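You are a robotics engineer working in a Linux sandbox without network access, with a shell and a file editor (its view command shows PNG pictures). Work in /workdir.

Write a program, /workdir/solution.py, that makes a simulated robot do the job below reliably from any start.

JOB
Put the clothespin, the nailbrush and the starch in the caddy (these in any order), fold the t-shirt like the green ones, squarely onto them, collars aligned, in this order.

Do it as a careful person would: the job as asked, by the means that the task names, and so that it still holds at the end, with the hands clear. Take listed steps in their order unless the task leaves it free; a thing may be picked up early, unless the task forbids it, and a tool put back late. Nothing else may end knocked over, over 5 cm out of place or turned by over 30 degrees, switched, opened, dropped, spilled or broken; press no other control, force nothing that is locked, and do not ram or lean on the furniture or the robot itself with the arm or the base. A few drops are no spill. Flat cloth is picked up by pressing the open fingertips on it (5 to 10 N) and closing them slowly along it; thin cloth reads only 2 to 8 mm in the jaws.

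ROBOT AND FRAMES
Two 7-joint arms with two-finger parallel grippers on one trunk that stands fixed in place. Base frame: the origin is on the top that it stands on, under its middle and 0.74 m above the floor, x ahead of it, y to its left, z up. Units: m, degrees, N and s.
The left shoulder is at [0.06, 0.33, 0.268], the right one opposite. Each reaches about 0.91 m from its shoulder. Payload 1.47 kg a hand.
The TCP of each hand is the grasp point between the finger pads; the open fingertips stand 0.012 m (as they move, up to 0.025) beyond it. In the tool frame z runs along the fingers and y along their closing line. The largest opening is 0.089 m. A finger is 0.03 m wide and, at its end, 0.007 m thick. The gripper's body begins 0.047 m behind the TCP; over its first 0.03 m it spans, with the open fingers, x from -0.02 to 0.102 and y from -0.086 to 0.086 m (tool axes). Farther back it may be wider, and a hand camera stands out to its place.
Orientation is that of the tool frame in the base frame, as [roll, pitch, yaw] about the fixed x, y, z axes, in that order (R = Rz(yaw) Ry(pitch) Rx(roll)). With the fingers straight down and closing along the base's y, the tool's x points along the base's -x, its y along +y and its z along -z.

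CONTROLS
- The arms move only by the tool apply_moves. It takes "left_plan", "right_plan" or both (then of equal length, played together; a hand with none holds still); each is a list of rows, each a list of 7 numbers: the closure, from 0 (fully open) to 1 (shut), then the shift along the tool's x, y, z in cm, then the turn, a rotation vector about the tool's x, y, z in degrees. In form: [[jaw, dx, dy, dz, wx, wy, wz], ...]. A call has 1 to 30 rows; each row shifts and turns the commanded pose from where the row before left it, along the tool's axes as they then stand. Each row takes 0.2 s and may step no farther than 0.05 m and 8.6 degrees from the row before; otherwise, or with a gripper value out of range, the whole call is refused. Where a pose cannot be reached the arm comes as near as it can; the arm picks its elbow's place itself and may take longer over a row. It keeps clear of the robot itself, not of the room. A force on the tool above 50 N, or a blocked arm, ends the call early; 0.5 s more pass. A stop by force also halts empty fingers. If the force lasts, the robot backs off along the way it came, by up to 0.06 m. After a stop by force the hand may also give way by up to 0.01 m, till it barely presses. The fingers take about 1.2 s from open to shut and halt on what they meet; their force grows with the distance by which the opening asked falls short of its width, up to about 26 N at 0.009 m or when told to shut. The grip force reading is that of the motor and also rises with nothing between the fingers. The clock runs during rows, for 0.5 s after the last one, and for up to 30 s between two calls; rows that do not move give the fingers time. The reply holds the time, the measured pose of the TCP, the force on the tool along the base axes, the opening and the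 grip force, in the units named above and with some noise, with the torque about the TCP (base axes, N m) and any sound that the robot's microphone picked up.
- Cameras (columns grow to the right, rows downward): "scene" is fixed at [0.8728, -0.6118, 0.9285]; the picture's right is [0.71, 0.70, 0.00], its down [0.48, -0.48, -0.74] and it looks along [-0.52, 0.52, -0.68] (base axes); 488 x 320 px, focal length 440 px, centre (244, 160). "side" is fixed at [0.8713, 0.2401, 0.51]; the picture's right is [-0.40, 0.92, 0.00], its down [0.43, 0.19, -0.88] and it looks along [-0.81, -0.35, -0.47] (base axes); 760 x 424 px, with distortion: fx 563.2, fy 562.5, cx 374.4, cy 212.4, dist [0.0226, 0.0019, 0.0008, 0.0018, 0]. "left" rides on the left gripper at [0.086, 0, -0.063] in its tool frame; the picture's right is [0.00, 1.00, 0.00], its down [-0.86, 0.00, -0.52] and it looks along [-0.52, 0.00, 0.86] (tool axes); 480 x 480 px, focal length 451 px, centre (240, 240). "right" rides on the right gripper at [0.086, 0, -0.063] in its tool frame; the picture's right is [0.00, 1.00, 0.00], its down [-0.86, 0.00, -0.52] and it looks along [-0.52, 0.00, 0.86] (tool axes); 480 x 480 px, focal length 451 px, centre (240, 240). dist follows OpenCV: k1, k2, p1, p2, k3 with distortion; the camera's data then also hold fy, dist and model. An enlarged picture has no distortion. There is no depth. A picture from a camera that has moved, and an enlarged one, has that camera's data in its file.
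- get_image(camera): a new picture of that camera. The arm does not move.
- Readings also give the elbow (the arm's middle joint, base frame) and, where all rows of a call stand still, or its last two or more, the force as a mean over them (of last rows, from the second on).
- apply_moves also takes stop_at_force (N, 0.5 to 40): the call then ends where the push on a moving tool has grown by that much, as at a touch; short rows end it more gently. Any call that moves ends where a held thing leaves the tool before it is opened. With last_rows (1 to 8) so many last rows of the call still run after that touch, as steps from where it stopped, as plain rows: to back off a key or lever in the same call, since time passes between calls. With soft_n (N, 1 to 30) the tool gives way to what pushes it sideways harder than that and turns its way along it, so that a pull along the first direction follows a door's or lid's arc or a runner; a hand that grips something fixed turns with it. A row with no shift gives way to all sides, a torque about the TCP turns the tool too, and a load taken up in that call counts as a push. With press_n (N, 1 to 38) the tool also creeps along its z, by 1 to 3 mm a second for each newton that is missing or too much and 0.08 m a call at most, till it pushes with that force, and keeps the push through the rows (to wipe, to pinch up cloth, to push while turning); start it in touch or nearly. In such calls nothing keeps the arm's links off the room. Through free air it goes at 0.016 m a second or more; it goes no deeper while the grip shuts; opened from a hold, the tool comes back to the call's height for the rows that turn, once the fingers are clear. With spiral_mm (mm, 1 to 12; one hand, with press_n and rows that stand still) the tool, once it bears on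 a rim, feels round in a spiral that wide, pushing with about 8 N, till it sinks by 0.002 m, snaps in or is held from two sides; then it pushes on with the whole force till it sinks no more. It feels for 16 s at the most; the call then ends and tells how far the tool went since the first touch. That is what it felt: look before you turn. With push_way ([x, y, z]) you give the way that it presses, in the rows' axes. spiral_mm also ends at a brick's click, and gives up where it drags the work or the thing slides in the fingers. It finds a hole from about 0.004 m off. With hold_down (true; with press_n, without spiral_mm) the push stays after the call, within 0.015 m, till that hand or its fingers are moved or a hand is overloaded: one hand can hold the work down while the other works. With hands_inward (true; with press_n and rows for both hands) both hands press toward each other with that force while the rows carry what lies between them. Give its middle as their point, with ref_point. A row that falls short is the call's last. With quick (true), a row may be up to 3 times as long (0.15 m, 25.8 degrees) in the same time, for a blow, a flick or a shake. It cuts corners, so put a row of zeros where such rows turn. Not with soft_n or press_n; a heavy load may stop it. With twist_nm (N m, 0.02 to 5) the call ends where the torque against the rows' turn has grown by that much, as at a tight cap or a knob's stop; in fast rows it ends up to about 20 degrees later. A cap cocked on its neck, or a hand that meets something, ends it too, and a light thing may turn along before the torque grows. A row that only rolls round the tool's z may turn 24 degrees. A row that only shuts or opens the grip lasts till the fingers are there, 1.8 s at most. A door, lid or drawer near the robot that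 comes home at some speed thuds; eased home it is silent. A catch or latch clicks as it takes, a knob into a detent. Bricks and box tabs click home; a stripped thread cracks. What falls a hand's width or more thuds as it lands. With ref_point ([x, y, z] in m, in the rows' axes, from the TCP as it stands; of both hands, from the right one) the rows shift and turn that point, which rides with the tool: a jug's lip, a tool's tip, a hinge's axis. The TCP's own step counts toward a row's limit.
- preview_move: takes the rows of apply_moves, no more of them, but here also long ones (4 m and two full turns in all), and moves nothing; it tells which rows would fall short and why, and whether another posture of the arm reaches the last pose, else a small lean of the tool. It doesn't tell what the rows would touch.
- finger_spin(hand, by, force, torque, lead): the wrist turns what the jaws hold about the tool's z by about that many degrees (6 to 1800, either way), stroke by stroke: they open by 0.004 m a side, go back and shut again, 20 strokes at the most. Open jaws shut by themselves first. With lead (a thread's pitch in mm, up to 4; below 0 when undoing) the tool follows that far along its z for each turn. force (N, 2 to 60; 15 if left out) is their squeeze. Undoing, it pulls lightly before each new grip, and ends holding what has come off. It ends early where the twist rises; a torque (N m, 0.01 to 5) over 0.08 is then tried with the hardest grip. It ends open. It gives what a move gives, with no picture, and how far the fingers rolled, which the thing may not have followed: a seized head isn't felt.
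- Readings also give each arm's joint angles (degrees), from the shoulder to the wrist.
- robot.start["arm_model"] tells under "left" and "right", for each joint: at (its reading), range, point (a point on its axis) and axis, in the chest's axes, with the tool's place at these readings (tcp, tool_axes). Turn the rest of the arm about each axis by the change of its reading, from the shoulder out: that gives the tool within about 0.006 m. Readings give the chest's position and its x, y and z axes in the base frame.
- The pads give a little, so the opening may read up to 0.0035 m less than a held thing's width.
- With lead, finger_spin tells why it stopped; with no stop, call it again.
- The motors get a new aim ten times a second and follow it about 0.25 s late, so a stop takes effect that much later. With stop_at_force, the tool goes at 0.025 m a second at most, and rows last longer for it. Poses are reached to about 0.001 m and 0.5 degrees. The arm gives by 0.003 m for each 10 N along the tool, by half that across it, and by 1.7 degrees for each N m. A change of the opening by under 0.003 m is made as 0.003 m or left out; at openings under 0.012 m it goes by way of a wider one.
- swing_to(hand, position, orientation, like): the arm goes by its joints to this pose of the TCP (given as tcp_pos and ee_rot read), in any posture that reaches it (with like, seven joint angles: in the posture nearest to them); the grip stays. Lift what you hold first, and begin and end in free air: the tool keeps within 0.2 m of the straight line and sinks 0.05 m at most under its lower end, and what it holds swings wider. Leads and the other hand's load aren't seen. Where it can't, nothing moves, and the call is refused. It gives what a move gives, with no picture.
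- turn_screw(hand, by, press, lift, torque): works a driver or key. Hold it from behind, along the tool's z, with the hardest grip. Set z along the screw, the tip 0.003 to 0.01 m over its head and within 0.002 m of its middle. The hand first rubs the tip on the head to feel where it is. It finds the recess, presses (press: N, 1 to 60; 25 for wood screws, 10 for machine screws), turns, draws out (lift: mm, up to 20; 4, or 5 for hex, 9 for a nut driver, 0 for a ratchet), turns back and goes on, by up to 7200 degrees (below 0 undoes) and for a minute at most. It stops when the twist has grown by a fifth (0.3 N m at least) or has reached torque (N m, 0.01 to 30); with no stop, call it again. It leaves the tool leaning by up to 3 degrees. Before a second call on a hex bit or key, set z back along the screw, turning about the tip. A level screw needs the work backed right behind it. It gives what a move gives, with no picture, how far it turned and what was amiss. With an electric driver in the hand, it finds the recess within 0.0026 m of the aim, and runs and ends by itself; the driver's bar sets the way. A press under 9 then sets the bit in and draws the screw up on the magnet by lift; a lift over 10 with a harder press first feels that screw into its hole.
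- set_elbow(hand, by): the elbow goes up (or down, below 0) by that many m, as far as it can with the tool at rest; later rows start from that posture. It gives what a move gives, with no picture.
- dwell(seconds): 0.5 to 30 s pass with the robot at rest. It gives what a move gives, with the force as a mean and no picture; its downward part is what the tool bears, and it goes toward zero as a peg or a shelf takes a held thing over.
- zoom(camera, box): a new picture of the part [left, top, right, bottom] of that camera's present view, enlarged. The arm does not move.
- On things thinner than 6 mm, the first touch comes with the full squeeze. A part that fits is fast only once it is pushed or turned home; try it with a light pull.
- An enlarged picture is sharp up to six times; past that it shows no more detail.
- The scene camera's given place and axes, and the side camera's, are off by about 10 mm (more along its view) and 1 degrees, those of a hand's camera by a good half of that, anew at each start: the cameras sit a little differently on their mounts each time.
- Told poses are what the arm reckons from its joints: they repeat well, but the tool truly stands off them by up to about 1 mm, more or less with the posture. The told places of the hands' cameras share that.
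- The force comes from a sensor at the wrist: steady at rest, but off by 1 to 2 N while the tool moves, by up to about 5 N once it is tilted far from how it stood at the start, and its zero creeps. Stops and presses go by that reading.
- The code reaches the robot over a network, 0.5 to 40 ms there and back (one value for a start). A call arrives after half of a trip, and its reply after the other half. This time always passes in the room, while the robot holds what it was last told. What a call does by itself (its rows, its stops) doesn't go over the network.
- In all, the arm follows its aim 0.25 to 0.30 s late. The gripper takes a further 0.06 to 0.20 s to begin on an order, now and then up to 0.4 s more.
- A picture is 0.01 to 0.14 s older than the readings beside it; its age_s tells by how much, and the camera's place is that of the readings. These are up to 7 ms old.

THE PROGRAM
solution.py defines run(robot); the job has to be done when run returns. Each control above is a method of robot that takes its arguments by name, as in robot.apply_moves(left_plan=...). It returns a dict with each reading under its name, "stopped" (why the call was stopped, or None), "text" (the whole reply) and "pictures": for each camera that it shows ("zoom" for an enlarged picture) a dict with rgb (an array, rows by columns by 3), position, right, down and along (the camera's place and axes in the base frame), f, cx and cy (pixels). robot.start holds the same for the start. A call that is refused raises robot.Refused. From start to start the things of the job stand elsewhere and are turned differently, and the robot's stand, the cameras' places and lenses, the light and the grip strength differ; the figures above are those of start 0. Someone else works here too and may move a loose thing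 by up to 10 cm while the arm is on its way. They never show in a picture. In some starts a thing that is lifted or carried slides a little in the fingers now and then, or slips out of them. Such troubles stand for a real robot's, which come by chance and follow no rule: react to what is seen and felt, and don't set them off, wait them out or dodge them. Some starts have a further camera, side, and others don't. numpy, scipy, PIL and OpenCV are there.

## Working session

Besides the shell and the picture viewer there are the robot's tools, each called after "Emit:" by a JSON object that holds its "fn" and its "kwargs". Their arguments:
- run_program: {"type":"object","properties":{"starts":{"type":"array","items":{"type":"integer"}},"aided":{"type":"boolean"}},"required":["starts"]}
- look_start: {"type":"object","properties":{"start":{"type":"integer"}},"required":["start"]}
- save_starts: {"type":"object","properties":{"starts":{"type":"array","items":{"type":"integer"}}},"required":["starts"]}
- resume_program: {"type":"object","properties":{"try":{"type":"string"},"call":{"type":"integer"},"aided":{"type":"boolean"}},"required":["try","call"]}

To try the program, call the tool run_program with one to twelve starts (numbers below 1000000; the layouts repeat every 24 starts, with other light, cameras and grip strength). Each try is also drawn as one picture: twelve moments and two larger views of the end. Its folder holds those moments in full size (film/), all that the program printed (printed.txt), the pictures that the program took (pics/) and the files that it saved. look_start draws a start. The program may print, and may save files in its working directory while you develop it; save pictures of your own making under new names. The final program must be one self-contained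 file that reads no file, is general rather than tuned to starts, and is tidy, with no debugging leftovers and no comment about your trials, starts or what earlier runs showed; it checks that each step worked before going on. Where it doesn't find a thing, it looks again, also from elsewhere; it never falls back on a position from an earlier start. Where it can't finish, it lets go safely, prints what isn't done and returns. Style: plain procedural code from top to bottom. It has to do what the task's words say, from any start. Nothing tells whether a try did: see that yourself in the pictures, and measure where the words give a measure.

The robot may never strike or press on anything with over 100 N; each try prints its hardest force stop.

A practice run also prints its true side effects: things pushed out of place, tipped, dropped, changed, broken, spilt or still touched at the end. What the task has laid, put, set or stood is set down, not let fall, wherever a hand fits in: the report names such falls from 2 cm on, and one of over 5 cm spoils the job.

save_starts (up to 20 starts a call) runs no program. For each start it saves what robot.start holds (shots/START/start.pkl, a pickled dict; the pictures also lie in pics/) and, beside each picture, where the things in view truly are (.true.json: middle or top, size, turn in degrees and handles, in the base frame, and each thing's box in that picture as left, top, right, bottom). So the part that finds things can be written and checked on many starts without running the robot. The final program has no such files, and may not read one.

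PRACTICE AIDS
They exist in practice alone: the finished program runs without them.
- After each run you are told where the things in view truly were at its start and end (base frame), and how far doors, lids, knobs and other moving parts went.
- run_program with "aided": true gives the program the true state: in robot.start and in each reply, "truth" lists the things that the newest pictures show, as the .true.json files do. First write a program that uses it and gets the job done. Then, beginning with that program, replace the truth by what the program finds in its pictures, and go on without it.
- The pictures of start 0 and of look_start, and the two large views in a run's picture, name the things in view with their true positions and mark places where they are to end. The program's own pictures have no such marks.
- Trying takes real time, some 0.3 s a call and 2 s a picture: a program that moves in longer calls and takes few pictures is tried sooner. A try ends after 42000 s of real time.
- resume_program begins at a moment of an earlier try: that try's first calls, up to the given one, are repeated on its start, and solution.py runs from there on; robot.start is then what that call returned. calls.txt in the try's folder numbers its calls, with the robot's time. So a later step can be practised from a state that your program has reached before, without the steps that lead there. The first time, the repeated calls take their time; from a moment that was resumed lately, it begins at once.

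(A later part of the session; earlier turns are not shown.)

View /workdir/view/a.png

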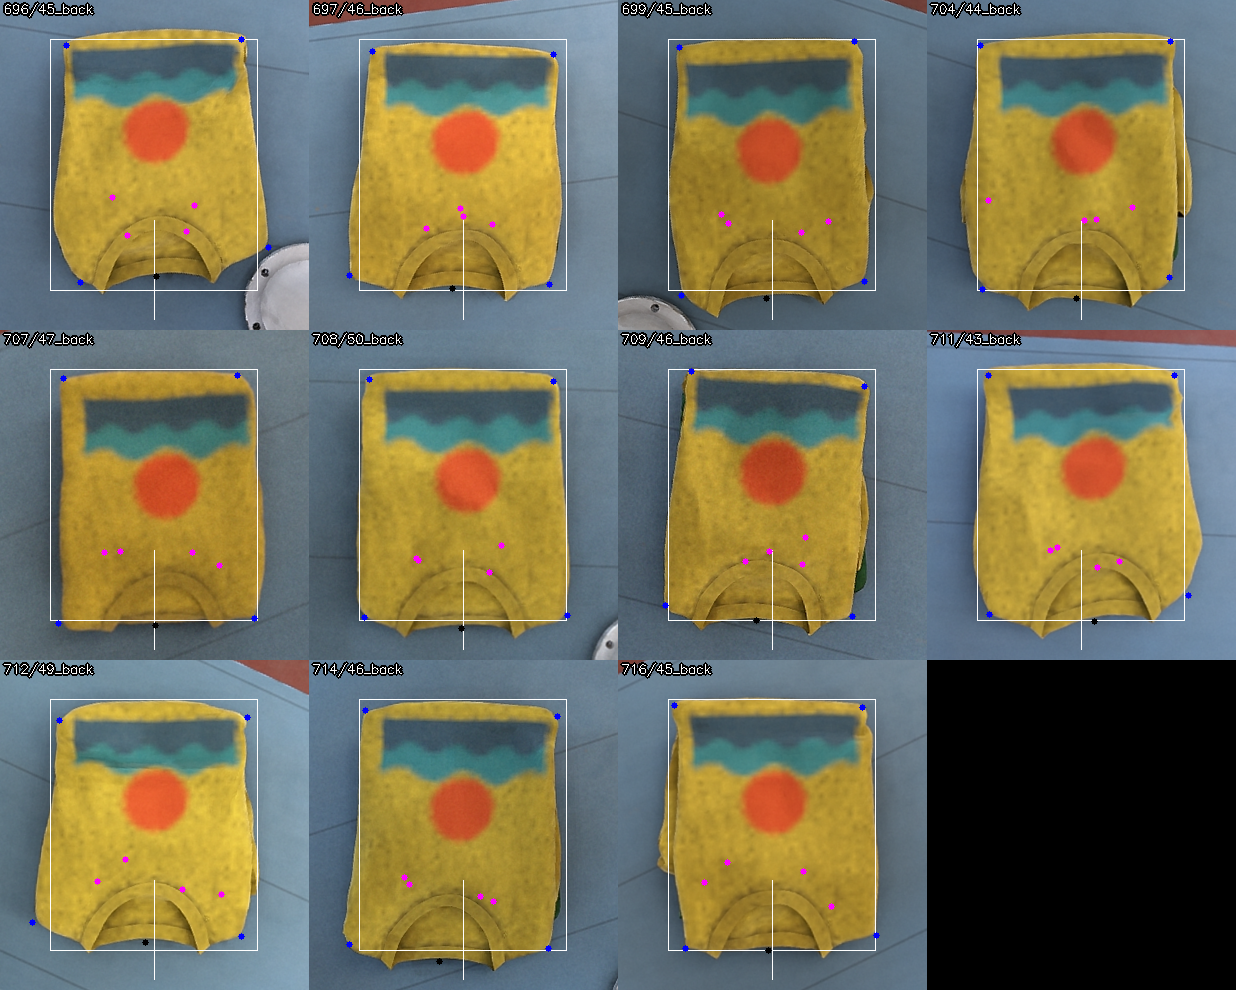

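```bash
cd /workdir; wc -l src/*; ls runs | tail -30
```

```text
   77 src/a_head.py
  167 src/b_move.py
  175 src/c_see.py
  192 src/d_items.py
   34 src/dev.py
  231 src/e_shapes.py
  353 src/f_cloth.py
  151 src/g_pile.py
  113 src/h_run.py
    1 src/q0.py
    1 src/q1.py
  190 src/x007.py
   89 src/x008.py
   37 src/x010.py
    5 src/x013.py
    5 src/x014.py
    4 src/x016.py
 1825 total
013_start286
013_start311
013_start356
013_start56
013_start82
014_start581
014_start592
014_start599
014_start603
014_start609
014_start621
014_start624
014_start636
014_start638
014_start655
014_start659
014_start668
015_start19
016_start696
016_start697
016_start699
016_start704
016_start707
016_start708
016_start709
016_start711
016_start712
016_start714
016_start716
016_start719
```

```bash
cd /workdir; cat src/a_head.py src/b_move.py src/c_see.py
```

```text
import contextlib
import heapq
import itertools

import cv2
import numpy as np
from scipy.ndimage import gaussian_filter1d, uniform_filter1d
from scipy.optimize import least_squares
from scipy.spatial.transform import Rotation

LEFT, RIGHT = HANDS = ("left", "right")
SHOULDER = {LEFT: np.array([0.06, 0.33]), RIGHT: np.array([0.06, -0.33])}
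SHOULDER_Z = 0.268
MAST = np.array([-0.02, 0.0])
CAMERA_IN_TOOL = np.array([0.086, 0.0, -0.063])
FINGERS_DOWN = Rotation.from_euler("xyz", [180, 0, 180], degrees=True)
MAX_OPENING = 0.089
TIP = 0.025  # the fingertips stand this far beyond the TCP at small openings

# Length, width and height of the rigid things.
SIZE = {
    "starch": (0.066, 0.036, 0.026),
    "nailbrush": (0.078, 0.030, 0.024),
    "clothespin": (0.085, 0.022, 0.016),
    "caddy": (0.150, 0.135, 0.042),
    "pile": (0.218, 0.184, 0.038),
}
PILE_TOP = 0.042

# The robot, its last readings, the openings asked and the camera mount errors.
state = {}


# ---------------------------------------------------------------- geometry

def unit(v):
    return np.asarray(v, float) / max(np.linalg.norm(v), 1e-9)


def direction(degrees):
    return np.array([np.cos(np.radians(degrees)), np.sin(np.radians(degrees))])


def angle_of(v):
    return np.degrees(np.arctan2(v[1], v[0]))


def left_of(v):
    return np.array([-v[1], v[0]])


def distance(a, b):
    return float(np.linalg.norm(np.asarray(a)[:2] - np.asarray(b)[:2]))


def box_along(points, axis):
    """Middle, length and width of the box round the points that lies along axis."""
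    axes = np.array([axis, left_of(axis)])
    low, high = (points @ axes.T).min(0), (points @ axes.T).max(0)
    return (low + high) / 2 @ axes, *(high - low)


def tightest_axis(points):
    """The long direction of the smallest rectangle round the points."""
    _, (a, b), turn = cv2.minAreaRect(np.float32(points * 1000))
    return direction(turn if a > b else turn + 90)


def area_of(polygon):
    return cv2.contourArea(np.float32(polygon))


def depth_in(polygon, point):
    """Distance of the point from the polygon's edge, below zero outside."""
    return cv2.pointPolygonTest(np.float32(polygon * 1000), tuple(map(float, point[:2] * 1000)), True) / 1000


# ---------------------------------------------------------------- arm poses
# A pose is [x, y, z, yaw, lean x, lean y, opening]. The yaw is not wrapped, since the wrist cannot
# turn through its stop; the jaws close across it and the camera sits on its back side. The lean is
# the way, in degrees, in which the fingers point off the vertical.

class NotDone(Exception):
    """A step could not be done."""


def attitude(pose):
    lean = Rotation.from_rotvec([pose[5], -pose[4], 0], degrees=True)
    return lean * Rotation.from_euler("z", pose[3], degrees=True) * FINGERS_DOWN


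def fingers_of(pose):
    """The direction in which the fingers point."""
    lean = np.radians(np.hypot(*pose[4:6]))
    return np.append(np.sin(lean) * unit(pose[4:6]), -np.cos(lean))


def bearing(hand, point):
    """Direction from the shoulder to the point; the wrist's stop lies at this yaw."""
    angle = angle_of(np.asarray(point)[:2] - SHOULDER[hand])
    return (angle + 160) % 360 - 160


def pose_now(hand):
    readings = state["readings"]
    place = np.array(readings[hand + "_tcp_pos"], float)
    turn = Rotation.from_euler("xyz", readings[hand + "_ee_rot"], degrees=True)
    fingers = turn.apply([0, 0, 1])
    lean = unit(fingers[:2]) * np.degrees(np.arccos(np.clip(-fingers[2], -1, 1)))
    yaw = (attitude([0, 0, 0, 0, *lean]) * FINGERS_DOWN.inv()).inv() * turn * FINGERS_DOWN.inv()
    yaw = yaw.as_rotvec(degrees=True)[2]
    wrist = readings[hand + "_joint angles"][6] * (1 if hand == LEFT else -1)
    yaw += 360 * np.round((bearing(hand, place) + 180 + wrist - yaw) / 360)
    return np.array([*place, yaw, *lean, state["opening"][hand]])


def in_reach(hand, pose):
    """True where the arm is neither stretched out nor has its elbow far behind the shoulder."""
    fingers = fingers_of(pose)
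    flange = pose[:3] - 0.247 * fingers - np.append(SHOULDER[hand], SHOULDER_Z)
    wrist = flange - 0.076 * unit(flange - (flange @ fingers) * fingers)
    span = np.linalg.norm(wrist)
    if not 0.125 < span < 0.615 or np.hypot(*flange[:2]) < 0.188:
        return False
    rise = np.arcsin(wrist[2] / span) + np.arccos((span ** 2 - 0.0346) / (0.595 * span))
    return 0.298 * np.cos(rise) > (-0.15 if hand == LEFT else -0.11)


def pose_at(hand, point, z, yaw, opening, lean=(0, 0), leeway=84):
    """The pose with the fingertips at the point and height, leaning no more than the arm needs."""
    outward = unit(np.asarray(point) - SHOULDER[hand])
    for extra in sorted(range(-min(leeway, 60), leeway + 1, 3), key=abs):
        pose = np.array([*point, z, yaw, *(np.asarray(lean) + extra * outward), opening])
        pose[:3] -= TIP * fingers_of(pose)
        if in_reach(hand, pose):
            return pose
    raise NotDone(f"the {hand} hand does not reach {np.round(point, 2)}")


def pinch_pose(hand, point, z, yaw, opening, tilt=0):
    """A pose in which both fingertips come down at once: it leans only about the closing line."""
    point = MAST + max(distance(point, MAST), 0.104) * unit(point - MAST)
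    changes = itertools.product(range(-36, 37, 3), range(-60, 61, 10))
    for extra, turn in sorted(changes, key=lambda change: abs(change[0]) + 0.4 * abs(change[1])):
        rise = 0.015 * abs(np.sin(np.radians(tilt + extra)))
        pose = np.array([*point, z + rise, yaw + turn, *((tilt + extra) * direction(yaw + turn)), opening])
        pose[:3] -= TIP * fingers_of(pose)
        if in_reach(hand, pose) and 15 < pose[3] - bearing(hand, point) < 345:
            return pose
    raise NotDone(f"the {hand} hand does not reach {np.round(point, 2)}")


def wound(hand, point, yaw):
    """The same yaw, within the wrist's range."""
    return bearing(hand, point) + (yaw - bearing(hand, point)) % 360


def half_turns(hand, stations):
    """The half turns to add to the yaws of (point, yaw) stations to keep the wrist off its stop."""
    wrist = [yaw - bearing(hand, point) for point, yaw in stations]
    return 180 * round(1 - (max(wrist) + min(wrist)) / 360)


def eye_pose(hand, point, z, yaw):
    """The pose in which the hand's camera stands over the point and looks straight down."""
    pose = np.array([*point, z, wound(hand, point, yaw), *(-31 * direction(yaw)), MAX_OPENING])
    pose[:3] -= attitude(pose).apply(CAMERA_IN_TOOL)
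    return pose


def changed(pose, rise=0.0, opening=None, shift=(0, 0)):
    return np.array([*(pose[:2] + shift), pose[2] + rise, *pose[3:6], pose[6] if opening is None else opening])


# ---------------------------------------------------------------- moving

def row_between(a, b):
    back = attitude(a).inv()
    closure = np.clip(1 - b[6] / MAX_OPENING, 0, 1)
    return [float(v) for v in (closure, *back.apply(b[:3] - a[:3]) * 100, *(back * attitude(b)).as_rotvec(degrees=True))]


def move(*legs, step=0.045, **options):
    """Go through legs, each a dict of a pose for one hand or both. True if nothing ended the move early."""
    hands = [hand for hand in HANDS if any(hand in leg for leg in legs)]
    paths = {hand: [pose_now(hand)] for hand in hands}
    if step > 0.05:
        options["quick"] = True
    for leg in legs:
        ends = {hand: leg.get(hand, paths[hand][-1]) for hand in hands}
        gaps = {hand: ends[hand] - paths[hand][-1] for hand in hands}
        rows = max(max(np.linalg.norm(gap[:3]) / step,
                       (abs(gap[3]) + np.linalg.norm(gap[4:6])) / (20 if step > 0.05 else 8.2)) for gap in gaps.values())
        rows = max(1, int(np.ceil(rows)))
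        for hand in hands:
            paths[hand] += [ends[hand] - np.append(gaps[hand][:6], 0) * k / rows for k in range(rows)[::-1]]
    for first in range(0, len(paths[hands[0]]) - 1, 30):
        parts = {hand: path[first:first + 31] for hand, path in paths.items()}
        plans = {hand + "_plan": list(map(row_between, part, part[1:])) for hand, part in parts.items()}
        reply = state["readings"] = state["robot"].apply_moves(**plans, **options)
        state["opening"].update({hand: part[-1][6] for hand, part in parts.items()})
        report(reply, hands, len(parts[hands[0]]) - 1)  # DEV
        if reply["stopped"] or "short by" in reply["text"]:
            return False
    return True


def carry(*legs, **options):
    if not move(*legs, **options):
        raise NotDone(f"a move ended early ({state['readings']['stopped'] or 'out of reach'})")


def travel(hand, pose):
    """Take the hand to the pose through free air, with the elbow upright. True if it got there."""
    if tips_now(hand)[2] < 0.13:
        move({hand: changed(pose_now(hand), 0.14 - tips_now(hand)[2])}, step=0.1)
    high, side = changed(pose, max(0, 0.165 - pose[2])), 1 if hand == LEFT else -1
    heading = bearing(hand, high[:3] - 0.247 * fingers_of(high))
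    upright = [-side * heading, -10, 0, 110, 0, 80, side * (high[3] - heading - 180)]
    try:
        state["readings"] = state["robot"].swing_to(hand=hand, position=high[:3].tolist(), like=list(map(float, upright)),
                                                    orientation=attitude(high).as_euler("xyz", degrees=True).tolist())
        log("  swung", hand, np.round(upright), state["readings"][hand + "_joint angles"], state["readings"]["time_s"], state["readings"]["stopped"] or "", (pose_now(hand) - high)[:6].round(3))  # DEV
    except state["robot"].Refused:
        log("refused", hand, high.round(2))  # DEV
        move({hand: high}, step=0.12)
    gap = np.abs(pose - pose_now(hand))
    return max(gap[:3].max(), gap[3:6].max() / 1000, gap[6]) < 0.003 or move({hand: pose})


def opening_of(hand):
    return state["readings"][hand + "_opening"]


def tips_now(hand):
    pose = pose_now(hand)
    return pose[:3] + TIP * fingers_of(pose)


def park(hand):
    side = 1 if hand == LEFT else -1
    travel(hand, pose_at(hand, (0.4, 0.45 * side), 0.22, 180 - 60 * side, MAX_OPENING))


# ---------------------------------------------------------------- pictures

def table_colour(hand, colours):
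    """The table's colour as this camera renders it: the commonest nearly grey one in all its pictures."""
    some = colours[::12, ::12].reshape(-1, 3)
    some = some[(np.abs(some[:, :2] - (-0.1, 0.1)).max(1) < 0.3) & (some[:, 2] > 4.2)]
    seen = state["greys"][hand] = np.vstack([state["greys"][hand], some])
    counts, reds, blues = np.histogram2d(*seen[:, :2].T, bins=24, range=((-0.4, 0.2), (-0.2, 0.4)))
    red, blue = np.unravel_index(cv2.GaussianBlur(counts, (0, 0), 1).argmax(), counts.shape)
    return np.median(seen[np.hypot(*(seen[:, :2] - (reds[red] + 0.012, blues[blue] + 0.012)).T) < 0.06], axis=0)


def colour_masks(hand, rgb):
    """Masks of the known colours, judged against the table's."""
    logs = np.log(cv2.GaussianBlur(np.float32(rgb), (0, 0), 0.8) + 2)
    colours = np.dstack([logs[..., 0] - logs[..., 1], logs[..., 2] - logs[..., 1], logs[..., 1]])
    red, blue, light = np.moveaxis(colours - table_colour(hand, colours), 2, 0)
    masks = {
        "table": (np.hypot(red, blue) < 0.11) & (light > -0.5),
        "yellow": (blue < -0.66) & (red > 0.05) & (red < 0.6 - 0.6 * (blue + 1)) & (red < -0.6 * blue),
        "sun": (blue < -0.58) & (red > 0.7) & (red < -1.9 * blue),
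        "teal": (red < -0.2) & (blue > -0.3) & (blue < -0.05),
        "pile": (red < -0.12) & (blue < -0.38),
        "caddy": (red > 0.72) & (blue > -0.5 * red) & (blue < -0.1),
        "starch": (blue + 0.6 * red > 0.075) & (red < 0.2) & (blue > 0.02),
        "starch in the shade": (blue + 0.6 * red > 0.075) & (red < 0.2) & (blue > 0.14),
        "clothespin": (red > 0.25) & (blue > -0.03 - 0.06 * red) & (light > -1.1),
        "nailbrush": (red > 0.2) & (blue < -0.22) & (blue < -0.6 * red) & (blue > -2 * red),
    }
    masks = {name: np.uint8(mask & (light > -1.9)) for name, mask in masks.items()}
    shirt = cv2.erode(masks["yellow"] | masks["sun"], np.ones((9, 9)))
    masks["nailbrush"] &= 1 - cv2.dilate(shirt, np.ones((19, 19)))  # the shirt's blurred edge has its colour
    return masks


def look(hand):
    """A picture from the hand's camera, taken once its fingers have opened out of the way."""
    if opening_of(hand) < state["opening"][hand] - 0.006:
        state["readings"] = state["robot"].dwell(seconds=1.2)
    view = dict(state["robot"].get_image(camera=hand)["pictures"][hand], hand=hand)
    view["masks"] = colour_masks(hand, view["rgb"])
    return view


def look_down(hand, point, z):
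    """A picture from straight above the point."""
    for yaw in sorted(bearing(hand, point) + np.arange(40, 321, 20), key=lambda yaw: abs(yaw - pose_now(hand)[3])):
        if in_reach(hand, eye_pose(hand, point, z, yaw)):
            travel(hand, eye_pose(hand, point, z, yaw))
            break
    return look(hand)


def camera(view, mount=None):
    """Place and axes of the view's camera, corrected for how it sits on its mount."""
    mount = state["mount"][view["hand"]] if mount is None else mount
    axes = np.array([view["right"], view["down"], view["along"]], float).T
    return np.array(view["position"]) + axes @ mount[:3], axes @ Rotation.from_rotvec(mount[3:]).as_matrix()


def pixel_rays(view, pixels):
    centre = np.array([view["cx"], view["cy"]]) - 0.5
    return np.column_stack([(pixels - centre) / view["f"], np.ones(len(pixels))])


def on_plane(view, pixels, z):
    place, axes = camera(view)
    rays = pixel_rays(view, pixels) @ axes.T
    return place[:2] + rays[:, :2] * (place[2] - z) / np.maximum(-rays[:, 2:], 0.05)


def share_of_table_round(view, contour):
    inner, outer = (cv2.drawContours(np.zeros_like(view["masks"]["table"]), [contour], 0, 1, t) for t in (9, 21))
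    cv2.drawContours(inner, [contour], 0, 1, -1)
    return view["masks"]["table"][outer > inner].sum() / max(1, (outer > inner).sum())


def outlines(view, mask, z, bridge=0.0, on_table=0.0):
    """Outlines of a mask's patches on the plane at height z, the largest first."""
    mask = cv2.medianBlur(mask, 3)
    size = 2 * int(bridge / 2 * view["f"] / (view["position"][2] - z)) + 1
    disc = cv2.getStructuringElement(cv2.MORPH_ELLIPSE, (size, size))
    contours, _ = cv2.findContours(cv2.morphologyEx(mask, cv2.MORPH_CLOSE, disc),
                                   cv2.RETR_EXTERNAL, cv2.CHAIN_APPROX_NONE)
    contours = [c for c in contours if len(c) > 30 and share_of_table_round(view, c) >= on_table]
    return sorted((on_plane(view, c[:, 0], z) for c in contours), key=area_of, reverse=True)


def find_thing(view, name, slack=0.02):
    """Middle and long axis of the patch that has this thing's colour and size, or None."""
    length, width, height = SIZE[name]
    z = height if name in ("caddy", "pile") else height / 2
    best = None
    bridges = {"clothespin": [0.004], "nailbrush": [0.016, 0.006]}.get(name, [0.016])
    masks = [mask for colour, mask in view["masks"].items() if colour.startswith(name)]
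    for outline in (found for mask in masks for gap in bridges for found in outlines(view, mask, z, gap, on_table=0.3)):
        axis = tightest_axis(outline)
        if name == "clothespin":
            hull = cv2.convexHull(np.float32(outline * 1000))
            m = cv2.moments(hull)
            axis = direction(np.degrees(np.arctan2(2 * m["mu11"], m["mu20"] - m["mu02"])) / 2)
        middle, a, b = box_along(outline, axis)
        misfit = max(abs(a - length), abs(b - width))
        if misfit < slack and area_of(outline) > 0.4 * length * width and distance(middle, MAST) > 0.1:
            best, slack = dict(middle=middle, axis=axis, outline=outline, misfit=misfit), misfit
    return best


def shirt_mask(view):
    return view["masks"]["yellow"] | view["masks"]["sun"] | view["masks"]["teal"]


def shirt_outline(view, z=0.004, bridge=0.006):
    found = outlines(view, shirt_mask(view), z, bridge)
    return found[0] if found and area_of(found[0]) > 0.004 else None


# ---------------------------------------------------------------- camera mounts

def plan_picture(view, corner, cell=0.0015, size=(800, 520)):
    """The view's fine detail as seen from above on a common grid, and the map from that grid to its pixels."""
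    place, axes = camera(view)
    lens = np.array([[view["f"], 0, view["cx"] - 0.5], [0, view["f"], view["cy"] - 0.5], [0, 0, 1]])
    grid = lens @ axes.T @ np.array([[0, cell, 0], [cell, 0, 0], np.append(corner, 0.02) - place]).T
    free = np.ones(view["rgb"].shape[:2], np.uint8)
    free[310:, :100] = free[310:, 380:] = 0
    free, grey = (cv2.warpPerspective(image, grid, size, flags=cv2.WARP_INVERSE_MAP | cv2.INTER_LINEAR)
                  for image in (free, np.log(np.float32(view["rgb"]).sum(2) + 30)))
    detail = cv2.GaussianBlur(grey, (0, 0), 0.8) - cv2.GaussianBlur(grey, (0, 0), 5)
    return detail, cv2.erode(free, np.ones((31, 31)), borderValue=0), grid


def matched_pixels(plan_a, plan_b, patch=10, search=18):
    """Pixels of the same spots in two views."""
    (a, free_a, grid_a), (b, free_b, grid_b) = plan_a, plan_b
    mask = np.pad((free_a & free_b)[30:-30, 30:-30], 30)
    corners = cv2.goodFeaturesToTrack(a, 60, 0.02, 7, mask=mask, blockSize=7)
    pairs, wide = [], patch + search
    for col, row in [] if corners is None else corners[:, 0].astype(int):
        fit = cv2.matchTemplate(b[row - wide:row + wide + 1, col - wide:col + wide + 1],
                                a[row - patch:row + patch + 1, col - patch:col + patch + 1], cv2.TM_CCOEFF_NORMED)
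        y, x = np.unravel_index(fit.argmax(), fit.shape)
        if fit[y, x] > 0.8 and 0 < min(x, y) and max(x, y) < 2 * search:
            fine = [(c - a_) / (4 * b_ - 2 * a_ - 2 * c + 1e-9) for a_, b_, c in (fit[y, x - 1:x + 2], fit[y - 1:y + 2, x])]
            pairs.append([grid_a @ [col, row, 1], grid_b @ [col + x - search + fine[0], row + y - search + fine[1], 1]])
    pairs = np.array(pairs).reshape(-1, 2, 3)
    return pairs[:, 0, :2] / pairs[:, 0, 2:], pairs[:, 1, :2] / pairs[:, 1, 2:]


def calibrate(views):
    """Find the mount errors of both hand cameras with which the rays to matched spots meet."""
    plans = [plan_picture(view, (-0.12, -0.6)) for view in views]
    matches = []
    for i, j in itertools.combinations(range(len(views)), 2):
        a, b = matched_pixels(plans[i], plans[j])
        matches.append((i, j, pixel_rays(views[i], a), pixel_rays(views[j], b)))
    usual = np.array([0.004, 0.004, 0.007, 0.009, 0.009, 0.009])

    def misses(errors):
        mounts = dict(zip(HANDS, errors.reshape(2, 6) * usual))
        cameras = [camera(view, mounts[view["hand"]]) for view in views]
        gaps = []
        for i, j, a, b in matches:
            across = np.cross(a @ cameras[i][1].T, b @ cameras[j][1].T)
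            gaps.append(across @ (cameras[i][0] - cameras[j][0]) / np.linalg.norm(across, axis=1) / 0.001)
        gaps = np.concatenate(gaps)
        return np.append(gaps / (1 + gaps ** 2) ** softness, errors)

    errors = np.zeros(12)
    for softness in (0.25, 0.4):
        errors = least_squares(misses, errors).x
    state["mount"] = dict(zip(HANDS, errors.reshape(2, 6) * usual))
    log("mount", {h: (m * [1000, 1000, 1000, 57, 57, 57]).round(1).tolist() for h, m in state["mount"].items()}, sum(len(m[2]) for m in matches))  # DEV
```

```bash
cd /workdir; cat src/f_cloth.py
```

```text
# ---------------------------------------------------------------- handling cloth

JAWS = 0.034  # the opening for a pinch


def holding(hand):
    return state["opening"][hand] == 0 and opening_of(hand) > 0.0005


def clear_of_things(point):
    """True where the fingers have room beside the caddy, the pile and the robot."""
    obstacles = [footprint(state["caddy"], "caddy"), footprint(state["pile"], "pile"), *robot_footprints()]
    return all(depth_in(obstacle, point) < -0.03 for obstacle in obstacles)


def with_room(point, way):
    """The first point from this one on, along the way, at which the fingers have room."""
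    return next(filter(clear_of_things, (point + step * way for step in np.arange(0, 0.07, 0.004))), point)


def pinch(poses, force=6):
    """Come down on the cloth from above, press the open fingertips on it and close them."""
    tips = [pose[:3] + TIP * fingers_of(pose) for pose in poses.values()]
    if not all(tip[2] > 0.045 or clear_of_things(tip) for tip in tips):
        raise NotDone("there is no room for the fingers")
    for hand in sorted(HANDS, key=lambda hand: hand in poses):
        if hand in poses:
            travel(hand, changed(poses[hand], 0.11))
        elif not holding(hand):
            park(hand)
    carry(poses)
    plans = {hand + "_plan": [[1 - pose[6] / MAX_OPENING] + [0] * 6] * 2 + [[1] + [0] * 6] for hand, pose in poses.items()}
    state["readings"] = state["robot"].apply_moves(**plans, press_n=force)
    state["opening"].update({hand: 0 for hand in poses})
    report(state["readings"], list(poses), 3)  # DEV
    if not all(map(holding, poses)):
        release(poses)
        raise NotDone("a pinch missed the cloth")


def release(hands, shift=(0, 0)):
    """Open the fingers a little and draw them back out of the cloth."""
    if not hands:
        return
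    opened = {hand: changed(pose_now(hand), opening=max(0.026, opening_of(hand) + 0.018)) for hand in hands}
    back = {hand: changed(pose, 0.03, shift=shift - 0.03 * fingers_of(pose)[:2])
            for hand, pose in opened.items()}
    move(opened, back, {hand: changed(pose, 0.08) for hand, pose in back.items()})


def put_down():
    """Lower what cloth the hands hold onto the working place, and let go."""
    hands = [hand for hand in HANDS if holding(hand)]
    for hand in HANDS:
        if hand not in hands:
            move({hand: changed(pose_now(hand), 0.06, max(0.026, state["opening"][hand]))})
            park(hand)
    if hands and max(tips_now(hand)[2] for hand in hands) > 0.04:
        for along, across, z in ((0.3, 0.04, 0.45), (0.2, -0.1 if len(hands) == 1 else 0.02, 0.06)):
            shift = placed(state["work"], (along, across)) - np.mean([tips_now(hand)[:2] for hand in hands], axis=0)
            move({hand: pose_at(hand, tips_now(hand)[:2] + shift, z, pose_now(hand)[3], 0, pose_now(hand)[4:6])
                  for hand in hands})
    release(hands)


def fetch_shirt(outline):
    """Bring the shirt to the working place with the left hand, from the pile or from wherever it lies."""
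    spots = [(corner + outline.mean(0)) / 2 for corner in evenly(outline, 0.02)]
    point = max(spots, key=lambda spot: depth_in(outline, spot))
    z = 0.016 + PILE_TOP * (depth_in(footprint(state["pile"], "pile"), point) > -0.03)
    with contextlib.suppress(NotDone):
        pinch({LEFT: pinch_pose(LEFT, point, z, wound(LEFT, point, 240), 0.05)})
        carry({LEFT: pose_at(LEFT, point, 0.45, pose_now(LEFT)[3], 0)}, step=0.07)
    put_down()


def abreast(frame, along, z, span, lean=0):
    """Poses of both shut hands side by side across a frame, their cameras turned inward."""
    apart = np.clip(250 * (0.25 - span), 0, 20)
    return {hand: pose_at(hand, placed(frame, (along, side * span / 2)), z, frame[2] + 180 - 90 * side, 0,
                          (lean, -side * apart) @ axes_of(frame))
            for hand, side in zip(HANDS, (1, -1))}


def tension():
    pull = np.subtract(state["readings"]["right_ft_force"], state["readings"]["left_ft_force"])
    return pull @ unit(tips_now(LEFT) - tips_now(RIGHT)) / 2


def stretch(frame, along, z, span, most):
    """Part the hands until the cloth between them is taut. Gives the span at which it just is."""
    slack = tension()
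    while span < most:
        span = min(span + 0.03, most)
        carry(abreast(frame, along, z, span))
        if tension() > slack + 0.9:
            return span - 0.015
    return span


def overview():
    """A view from high above the working place, and the shirt's outline in it."""
    work = state["work"]
    if tips_now(LEFT)[0] > tips_now(RIGHT)[0] + 0.1:
        travel(LEFT, changed(pose_now(LEFT), shift=(0, max(0, 0.25 - tips_now(LEFT)[1]))))
    park(RIGHT)
    for point in placed(work, [(0.225, 0.035), (0.225, 0.3), (0.225, -0.1)]):
        travel(LEFT, eye_pose(LEFT, point, 0.66, work[2] + 90))
        view = look(LEFT)
        outline = shirt_outline(view)
        if outline is not None and distance(outline.mean(0), point) > 0.205:  # a part may be out of the picture
            view = look_down(LEFT, outline.mean(0), 0.6)
            outline = shirt_outline(view)
        t = truth(); log("truth", t and (t["own_corners"], t["neck"], t["lies_open"], t["top_z"]))  # DEV
        if outline is not None:
            return view, outline
    raise NotDone("the t-shirt is not to be seen")


# ---------------------------------------------------------------- spreading the shirt

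def trailing_cuff(view, low, way):
    """Where to pinch the end of a hanging shirt that trails on the table: the cuff lies on the print's side."""
    outline, across = shirt_outline(view), -left_of(way)
    if outline is None or ((outline - low) @ way).max() < 0.03:
        raise NotDone("no end of the shirt trails on the table")
    tail, bias = evenly(outline, 0.002), 0.6
    marks = [patch for colour in ("teal", "sun") for patch in outlines(view, view["masks"][colour], 0.004)
             if depth_in(outline, patch.mean(0)) > -0.005]
    if marks:
        mark = np.average([patch.mean(0) for patch in marks], axis=0, weights=list(map(area_of, marks)))
        sides = (tail - mark)[np.abs((tail - mark) @ way) < 0.006] @ across
        bias = -1.3 if sides.min() + sides.max() > 0.02 else bias
    bias = V.pop("bias", bias)  # DEV
    tail = tail[(tail - low) @ way > 0.8 * min(0.1, ((tail - low) @ way).max())]
    tip = tail[np.argmax(tail @ (way + bias * across))]
    t = truth(); log("tail", tip.round(3), bias, t and t["own_corners"])  # DEV
    return tip + 0.016 * inward_at(outline, tip)[0]


def lay_between_hands(*lift):
    """Lift the shirt with both hands, stretch it and draw it onto the table toward the robot."""
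    work = state["work"]
    carry(*lift, abreast(work, 0.39, 0.38, 0.31), step=0.08)
    span = stretch(work, 0.39, 0.38, 0.31, 0.5)
    log("span", span)  # DEV
    carry(*(abreast(work, along, z, min(span, most)) for along, z, most in
            ((0.33, 0.29, 0.5), (0.19, 0.17, 0.37), (0.08, 0.07, 0.32), (0.035, 0.016, 0.28))))
    release(HANDS)


def lay_by_ends(outline, corner):
    """Hang the shirt by a corner and take its other end too. If these are the cuffs, that bares the hem."""
    work, inward = state["work"], inward_at(outline, corner)[0]
    point = corner + 0.016 * inward
    pinch({RIGHT: pinch_pose(RIGHT, point, 0.01, wound(RIGHT, point, angle_of(-inward)), JAWS)})
    top, middle, low = placed(work, [(0.26, 0.13), (0.255, 0.05), (0.245, -0.13)])
    way, yaw = unit(top - low), work[2] + 270
    carry({RIGHT: changed(pose_now(RIGHT), 0.15)}, {RIGHT: pose_at(RIGHT, top, 0.54, yaw, 0)}, step=0.1)
    carry({RIGHT: pose_at(RIGHT, middle, 0.43, yaw, 0)},
          {RIGHT: pose_at(RIGHT, low, 0.24, yaw, 0, 15 * way), LEFT: eye_pose(LEFT, top - 0.04 * way, 0.5, work[2] + 90)})
    point = trailing_cuff(look(LEFT), low, way)
    short = max(0, 0.17 - distance(point, low))
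    carry({RIGHT: pose_at(RIGHT, low - short * way, 0.24 - short, yaw, 0, 25 * way)})
    pinch({LEFT: pinch_pose(LEFT, point, 0.008, angle_of(point - low + 0.1 * way), JAWS)})
    lay_between_hands({LEFT: changed(pose_now(LEFT), 0.12, shift=0.04 * way)})


def lay_by_cuffs(outline, cuffs):
    """Take both cuffs where they lie, and lay the shirt down with its hem bare."""
    right, left = (cuff + 0.016 * inward_at(outline, cuff)[0] for cuff in sorted(cuffs, key=lambda cuff: cuff[1]))
    yaw = angle_of(left - right)
    pinch({LEFT: pinch_pose(LEFT, left, 0.01, yaw, JAWS), RIGHT: pinch_pose(RIGHT, right, 0.01, yaw + 180, JAWS)})
    lay_between_hands({hand: changed(pose_now(hand), 0.12) for hand in HANDS})


def lay_by_hem(outline, hem):
    """Hang the shirt by the hem's corners and draw it onto the table toward the robot, the collar trailing."""
    work, along = state["work"], unit(hem[1] - hem[0])
    ends = []
    for end, inward in zip(hem, (along, -along)):
        covered = distance(*hem) < 0.285 and inward_at(outline, end)[1] > 0.41
        edge = last_inside(outline, end + (0.045 if covered else 0.018) * inward + 0.02 * left_of(along), -left_of(along))
        ends.append(with_room(edge + 0.012 * left_of(along), inward))
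    right, left = sorted(ends, key=lambda point: in_frame(work, point)[1])
    span = distance(left, right)
    taken = np.append((left + right) / 2, (angle_of(left - right) + 90 - work[2]) % 360 - 180 + work[2])
    apart = np.clip(250 * (0.25 - span), 0, 20)
    pinch({LEFT: pinch_pose(LEFT, left, 0.006, taken[2] + 90, JAWS, -apart),
           RIGHT: pinch_pose(RIGHT, right, 0.006, taken[2] + 270, JAWS, -apart)})
    hung = np.append(placed(work, (0.555, 0)), work[2])
    carry(*(abreast(taken + (hung - taken) * share, 0, z, span)
            for share, z in ((0, 0.08), (0.25, 0.24), (0.6, 0.4), (1, 0.46))), step=0.07)
    if span < 0.262:
        span = stretch(hung, 0, 0.46, span, 0.278)
    carry(*(abreast(work, along, z, span, lean) for along, z, lean in
            ((0.505, 0.37, 0), (0.338, 0.22, 0), (0.15, 0.08, 5), (0.06, 0.03, 10), (0.02, 0.014, 10))))
    release(HANDS, -0.012 * direction(work[2]))


def flat_frame(outline):
    """The shirt's frame if its body lies spread out at the working place, else None, and whether all of it does."""
    frame, gap = fit_frame(outline, FLAT, state["work"])
    body = covered_share(outline, frame, (0.035, 0.35), (-0.135, 0.135))
    collar = covered_share(outline, frame, (0.35, 0.39), (-0.07, 0.07))
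    shoulders = min(covered_share(outline, frame, (0.28, 0.345), (0.11 * side, 0.165 * side)) for side in (1, -1))
    log("flat", frame.round(3), "work", state["work"].round(3), "gap", round(gap, 4), "body", round(body, 2), "collar", round(collar, 2), "shoulders", round(shoulders, 2), neck_of(outline, frame))  # DEV
    if distance(frame, state["work"]) > 0.06 or abs(frame[2] - state["work"][2]) > 15 or body < 0.92 or collar < 0.7:
        return None, False
    neck = neck_of(outline, frame)
    return toward(on_near_end(outline, frame), neck), neck is not None and body > 0.97 and shoulders > 0.85


def shoulder_to_hang_by(view, outline):
    """The right shoulder of a shirt that lies with its collar away. Hung by that, it ends up face down."""
    shoulder = placed(state["work"], (0.385, 0.11 if shows_print(view) else -0.11))
    return min(outline, key=lambda point: distance(point, shoulder))


def corner_to_hang_by(view, outline, just_laid, mishaps):
    """A corner that the right hand can take, another one after repeated mishaps, or None."""
    just_held = placed(state["work"], [(0.035, 0.14), (0.035, -0.14)]) if just_laid else []
    corners = [corner for corner in free_corners(view, outline, just_held)
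               if clear_of_things(corner) and distance(corner, SHOULDER[RIGHT]) < 0.71]
    return corners[mishaps // 2 % len(corners)] if corners else None


def hem_to_lay_by(view, outline, frame):
    """The ends of the hem as its stitches show them, or else as the spread body does, or None."""
    hem = find_hem(view, outline)
    if hem is None and frame is not None:
        return [last_inside(outline, placed(frame, (0.06, 0.13 * side)), direction(frame[2] + 180 - 25 * side))
                for side in (1, -1)]
    return hem


def spread_shirt():
    """Lay the shirt out flat and face down at the working place. Gives its frame and outline."""
    holds, mishaps = [], 0
    while True:
        tag(f"o{len(holds)}")  # DEV
        view, outline = overview()
        frame, all_out = flat_frame(outline)
        face_up = frame is not None and shows_print(view)
        if all_out and not face_up:
            return frame, outline
        if state["holds left"] == 0:
            raise NotDone("the t-shirt does not come to lie flat")
        if time.time() - state["t0"] > V["limit"]: raise SystemExit  # DEV
        state["holds left"] -= 1
        anew = face_up or holds[-2:] == ["hem", "hem"]
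        hem = None if anew else hem_to_lay_by(view, outline, frame)
        cuffs = None if anew or holds[-2:] == ["cuffs", "cuffs"] else find_cuffs(view, outline)
        corner = (shoulder_to_hang_by(view, outline) if anew and not mishaps else
                  corner_to_hang_by(view, outline, holds and not mishaps, mishaps))
        holds.append("hem" if hem else "cuffs" if cuffs else "ends")
        tag(f"{holds[-1]}{len(holds) - 1}")  # DEV
        try:
            if hem:
                lay_by_hem(outline, hem)
            elif cuffs:
                lay_by_cuffs(outline, cuffs)
            elif corner is not None:
                lay_by_ends(outline, corner)
            else:
                fetch_shirt(outline)
            mishaps = 0
        except NotDone:
            mishaps += 1
            put_down()


# ---------------------------------------------------------------- folding

def fold_over(poses, landings, end_height, turns=(0, 0)):
    """Pinch the cloth with the hands in these poses and carry it on arcs to their landing points."""
    with contextlib.suppress(NotDone):
        pinch(poses)
        legs = [{} for _ in range(7)]
        for hand, turn in zip(poses, turns):
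            point, pose = tips_now(hand)[:2], pose_now(hand)
            way, radius = unit(landings[hand] - point), distance(point, landings[hand]) / 2
            for leg, share in zip(legs, np.linspace(0, 1, 8)[1:]):
                z = 0.008 + (end_height - 0.008) * share + 0.72 * radius * np.sin(np.pi * share)
                leg[hand] = pose_at(hand, point + radius * (1 - np.cos(np.pi * share)) * way, z, pose[3] + turn * share,
                                    0, pose[4:6] - share * (25 + pose[4:6] @ way) * way)
        carry(*legs)
    release([hand for hand in poses if state["opening"][hand] == 0])


def fold_side(outline, frame, side):
    """Fold a side of the face-down shirt in, farther at the hem, whose flap will give. Gives the new outline."""
    far, near = HANDS[::side]
    outward = side * axes_of(frame)[1]
    for _ in range(4):
        local = in_frame(frame, outline) * (1, side)
        sleeve = outline[np.argmax(local[:, 1] - (local[:, 0] < 0.22))]
        hem = last_inside(outline, placed(frame, (0.05, 0)), outward)
        crease = 0.098 - 0.003 * side - np.clip(0.17 * (0.245 - (sleeve - frame[:2]) @ outward), 0, 0.009)
        log("side", side, "hem", in_frame(frame, hem).round(3), "sleeve", in_frame(frame, sleeve).round(3), "crease", round(crease, 3))  # DEV
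        poses, landings = {}, {}
        for hand, point, line, lead in ((near, hem - 0.014 * outward, 0.082, 0.01), (far, sleeve - 0.017 * outward, crease, 0)):
            if (point - frame[:2]) @ outward > 0.103:
                point = with_room(point, -outward)
                poses[hand] = pinch_pose(hand, point, 0.006, frame[2] + 180, JAWS)
                landings[hand] = point - 2 * ((point - frame[:2]) @ outward - line) * outward + lead * direction(frame[2])
        if not poses:
            return outline
        fold_over(poses, landings, 0.016)
        outline = overview()[1]
        if covered_share(outline, frame, (0.04, 0.36), (-0.055, 0.055)) < 0.95:
            raise NotDone("the t-shirt has slipped out of shape")
        local = in_frame(toward(frame, neck_of(outline, frame)), evenly(outline, 0.002))  # DEV
        bins = [local[np.abs(local[:, 0] - s) < 0.02, 1] for s in np.arange(0.03, 0.4, 0.04)]  # DEV
        log("strip", toward(frame, neck_of(outline, frame)).round(3), "s", local[:, 0].min().round(3), local[:, 0].max().round(3), [(int(b.min() * 1000), int(b.max() * 1000)) for b in bins if len(b)])  # DEV
    raise NotDone("a side of the t-shirt does not stay folded in")


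def fold_across(outline, frame):
    """Fold the hem's end of the strip over toward the collar. Gives the outline that it then has."""
    for _ in range(3):
        local, poses, landings = in_frame(frame, outline), {}, {}
        for hand, side in zip(HANDS, (1, -1)):
            inward = direction(-45 * side)
            point = local[np.argmin(local @ inward)] + 0.019 * inward
            poses[hand] = pinch_pose(hand, placed(frame, point), 0.008, frame[2] + 180 + 52 * side, JAWS, 15)
            landings[hand] = placed(frame, (2 * (local[:, 0].max() - 0.245) - point[0], point[1]))
            log("corner", point.round(3))  # DEV
        fold_over(poses, landings, 0.022, (35, -35))
        outline = hull_of(shirt_outline(overview()[0], 0.01))
        _, length, width = box_along(outline, direction(frame[2]))
        log("bundle", round(length, 3), round(width, 3), round(area_of(outline) / length / width, 3))  # DEV
        if length < 0.38:
            break
    if not (0.19 < length < 0.245 and 0.157 < width < 0.21 and area_of(outline) > 0.82 * length * width):
        raise NotDone("the folded t-shirt is not of the pile's size")
    return outline


def fold_shirt():
    """Spread and fold the shirt at the working place. Gives its frame, on the spine, and its outline."""
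    frame, outline = spread_shirt()
    for side in (1, -1):
        tag(f"side{(3 - side) // 2}")  # DEV
        outline = fold_side(outline, frame, side)
        neck = neck_of(outline, frame)
        if neck is None:
            raise NotDone("the collar does not show")
        frame = toward(frame, neck)
    tag("cross")  # DEV
    frame = toward(on_near_end(outline, frame), neck)
    outline = fold_across(outline, frame)
    return toward(on_near_end(outline, frame), neck), outline
```

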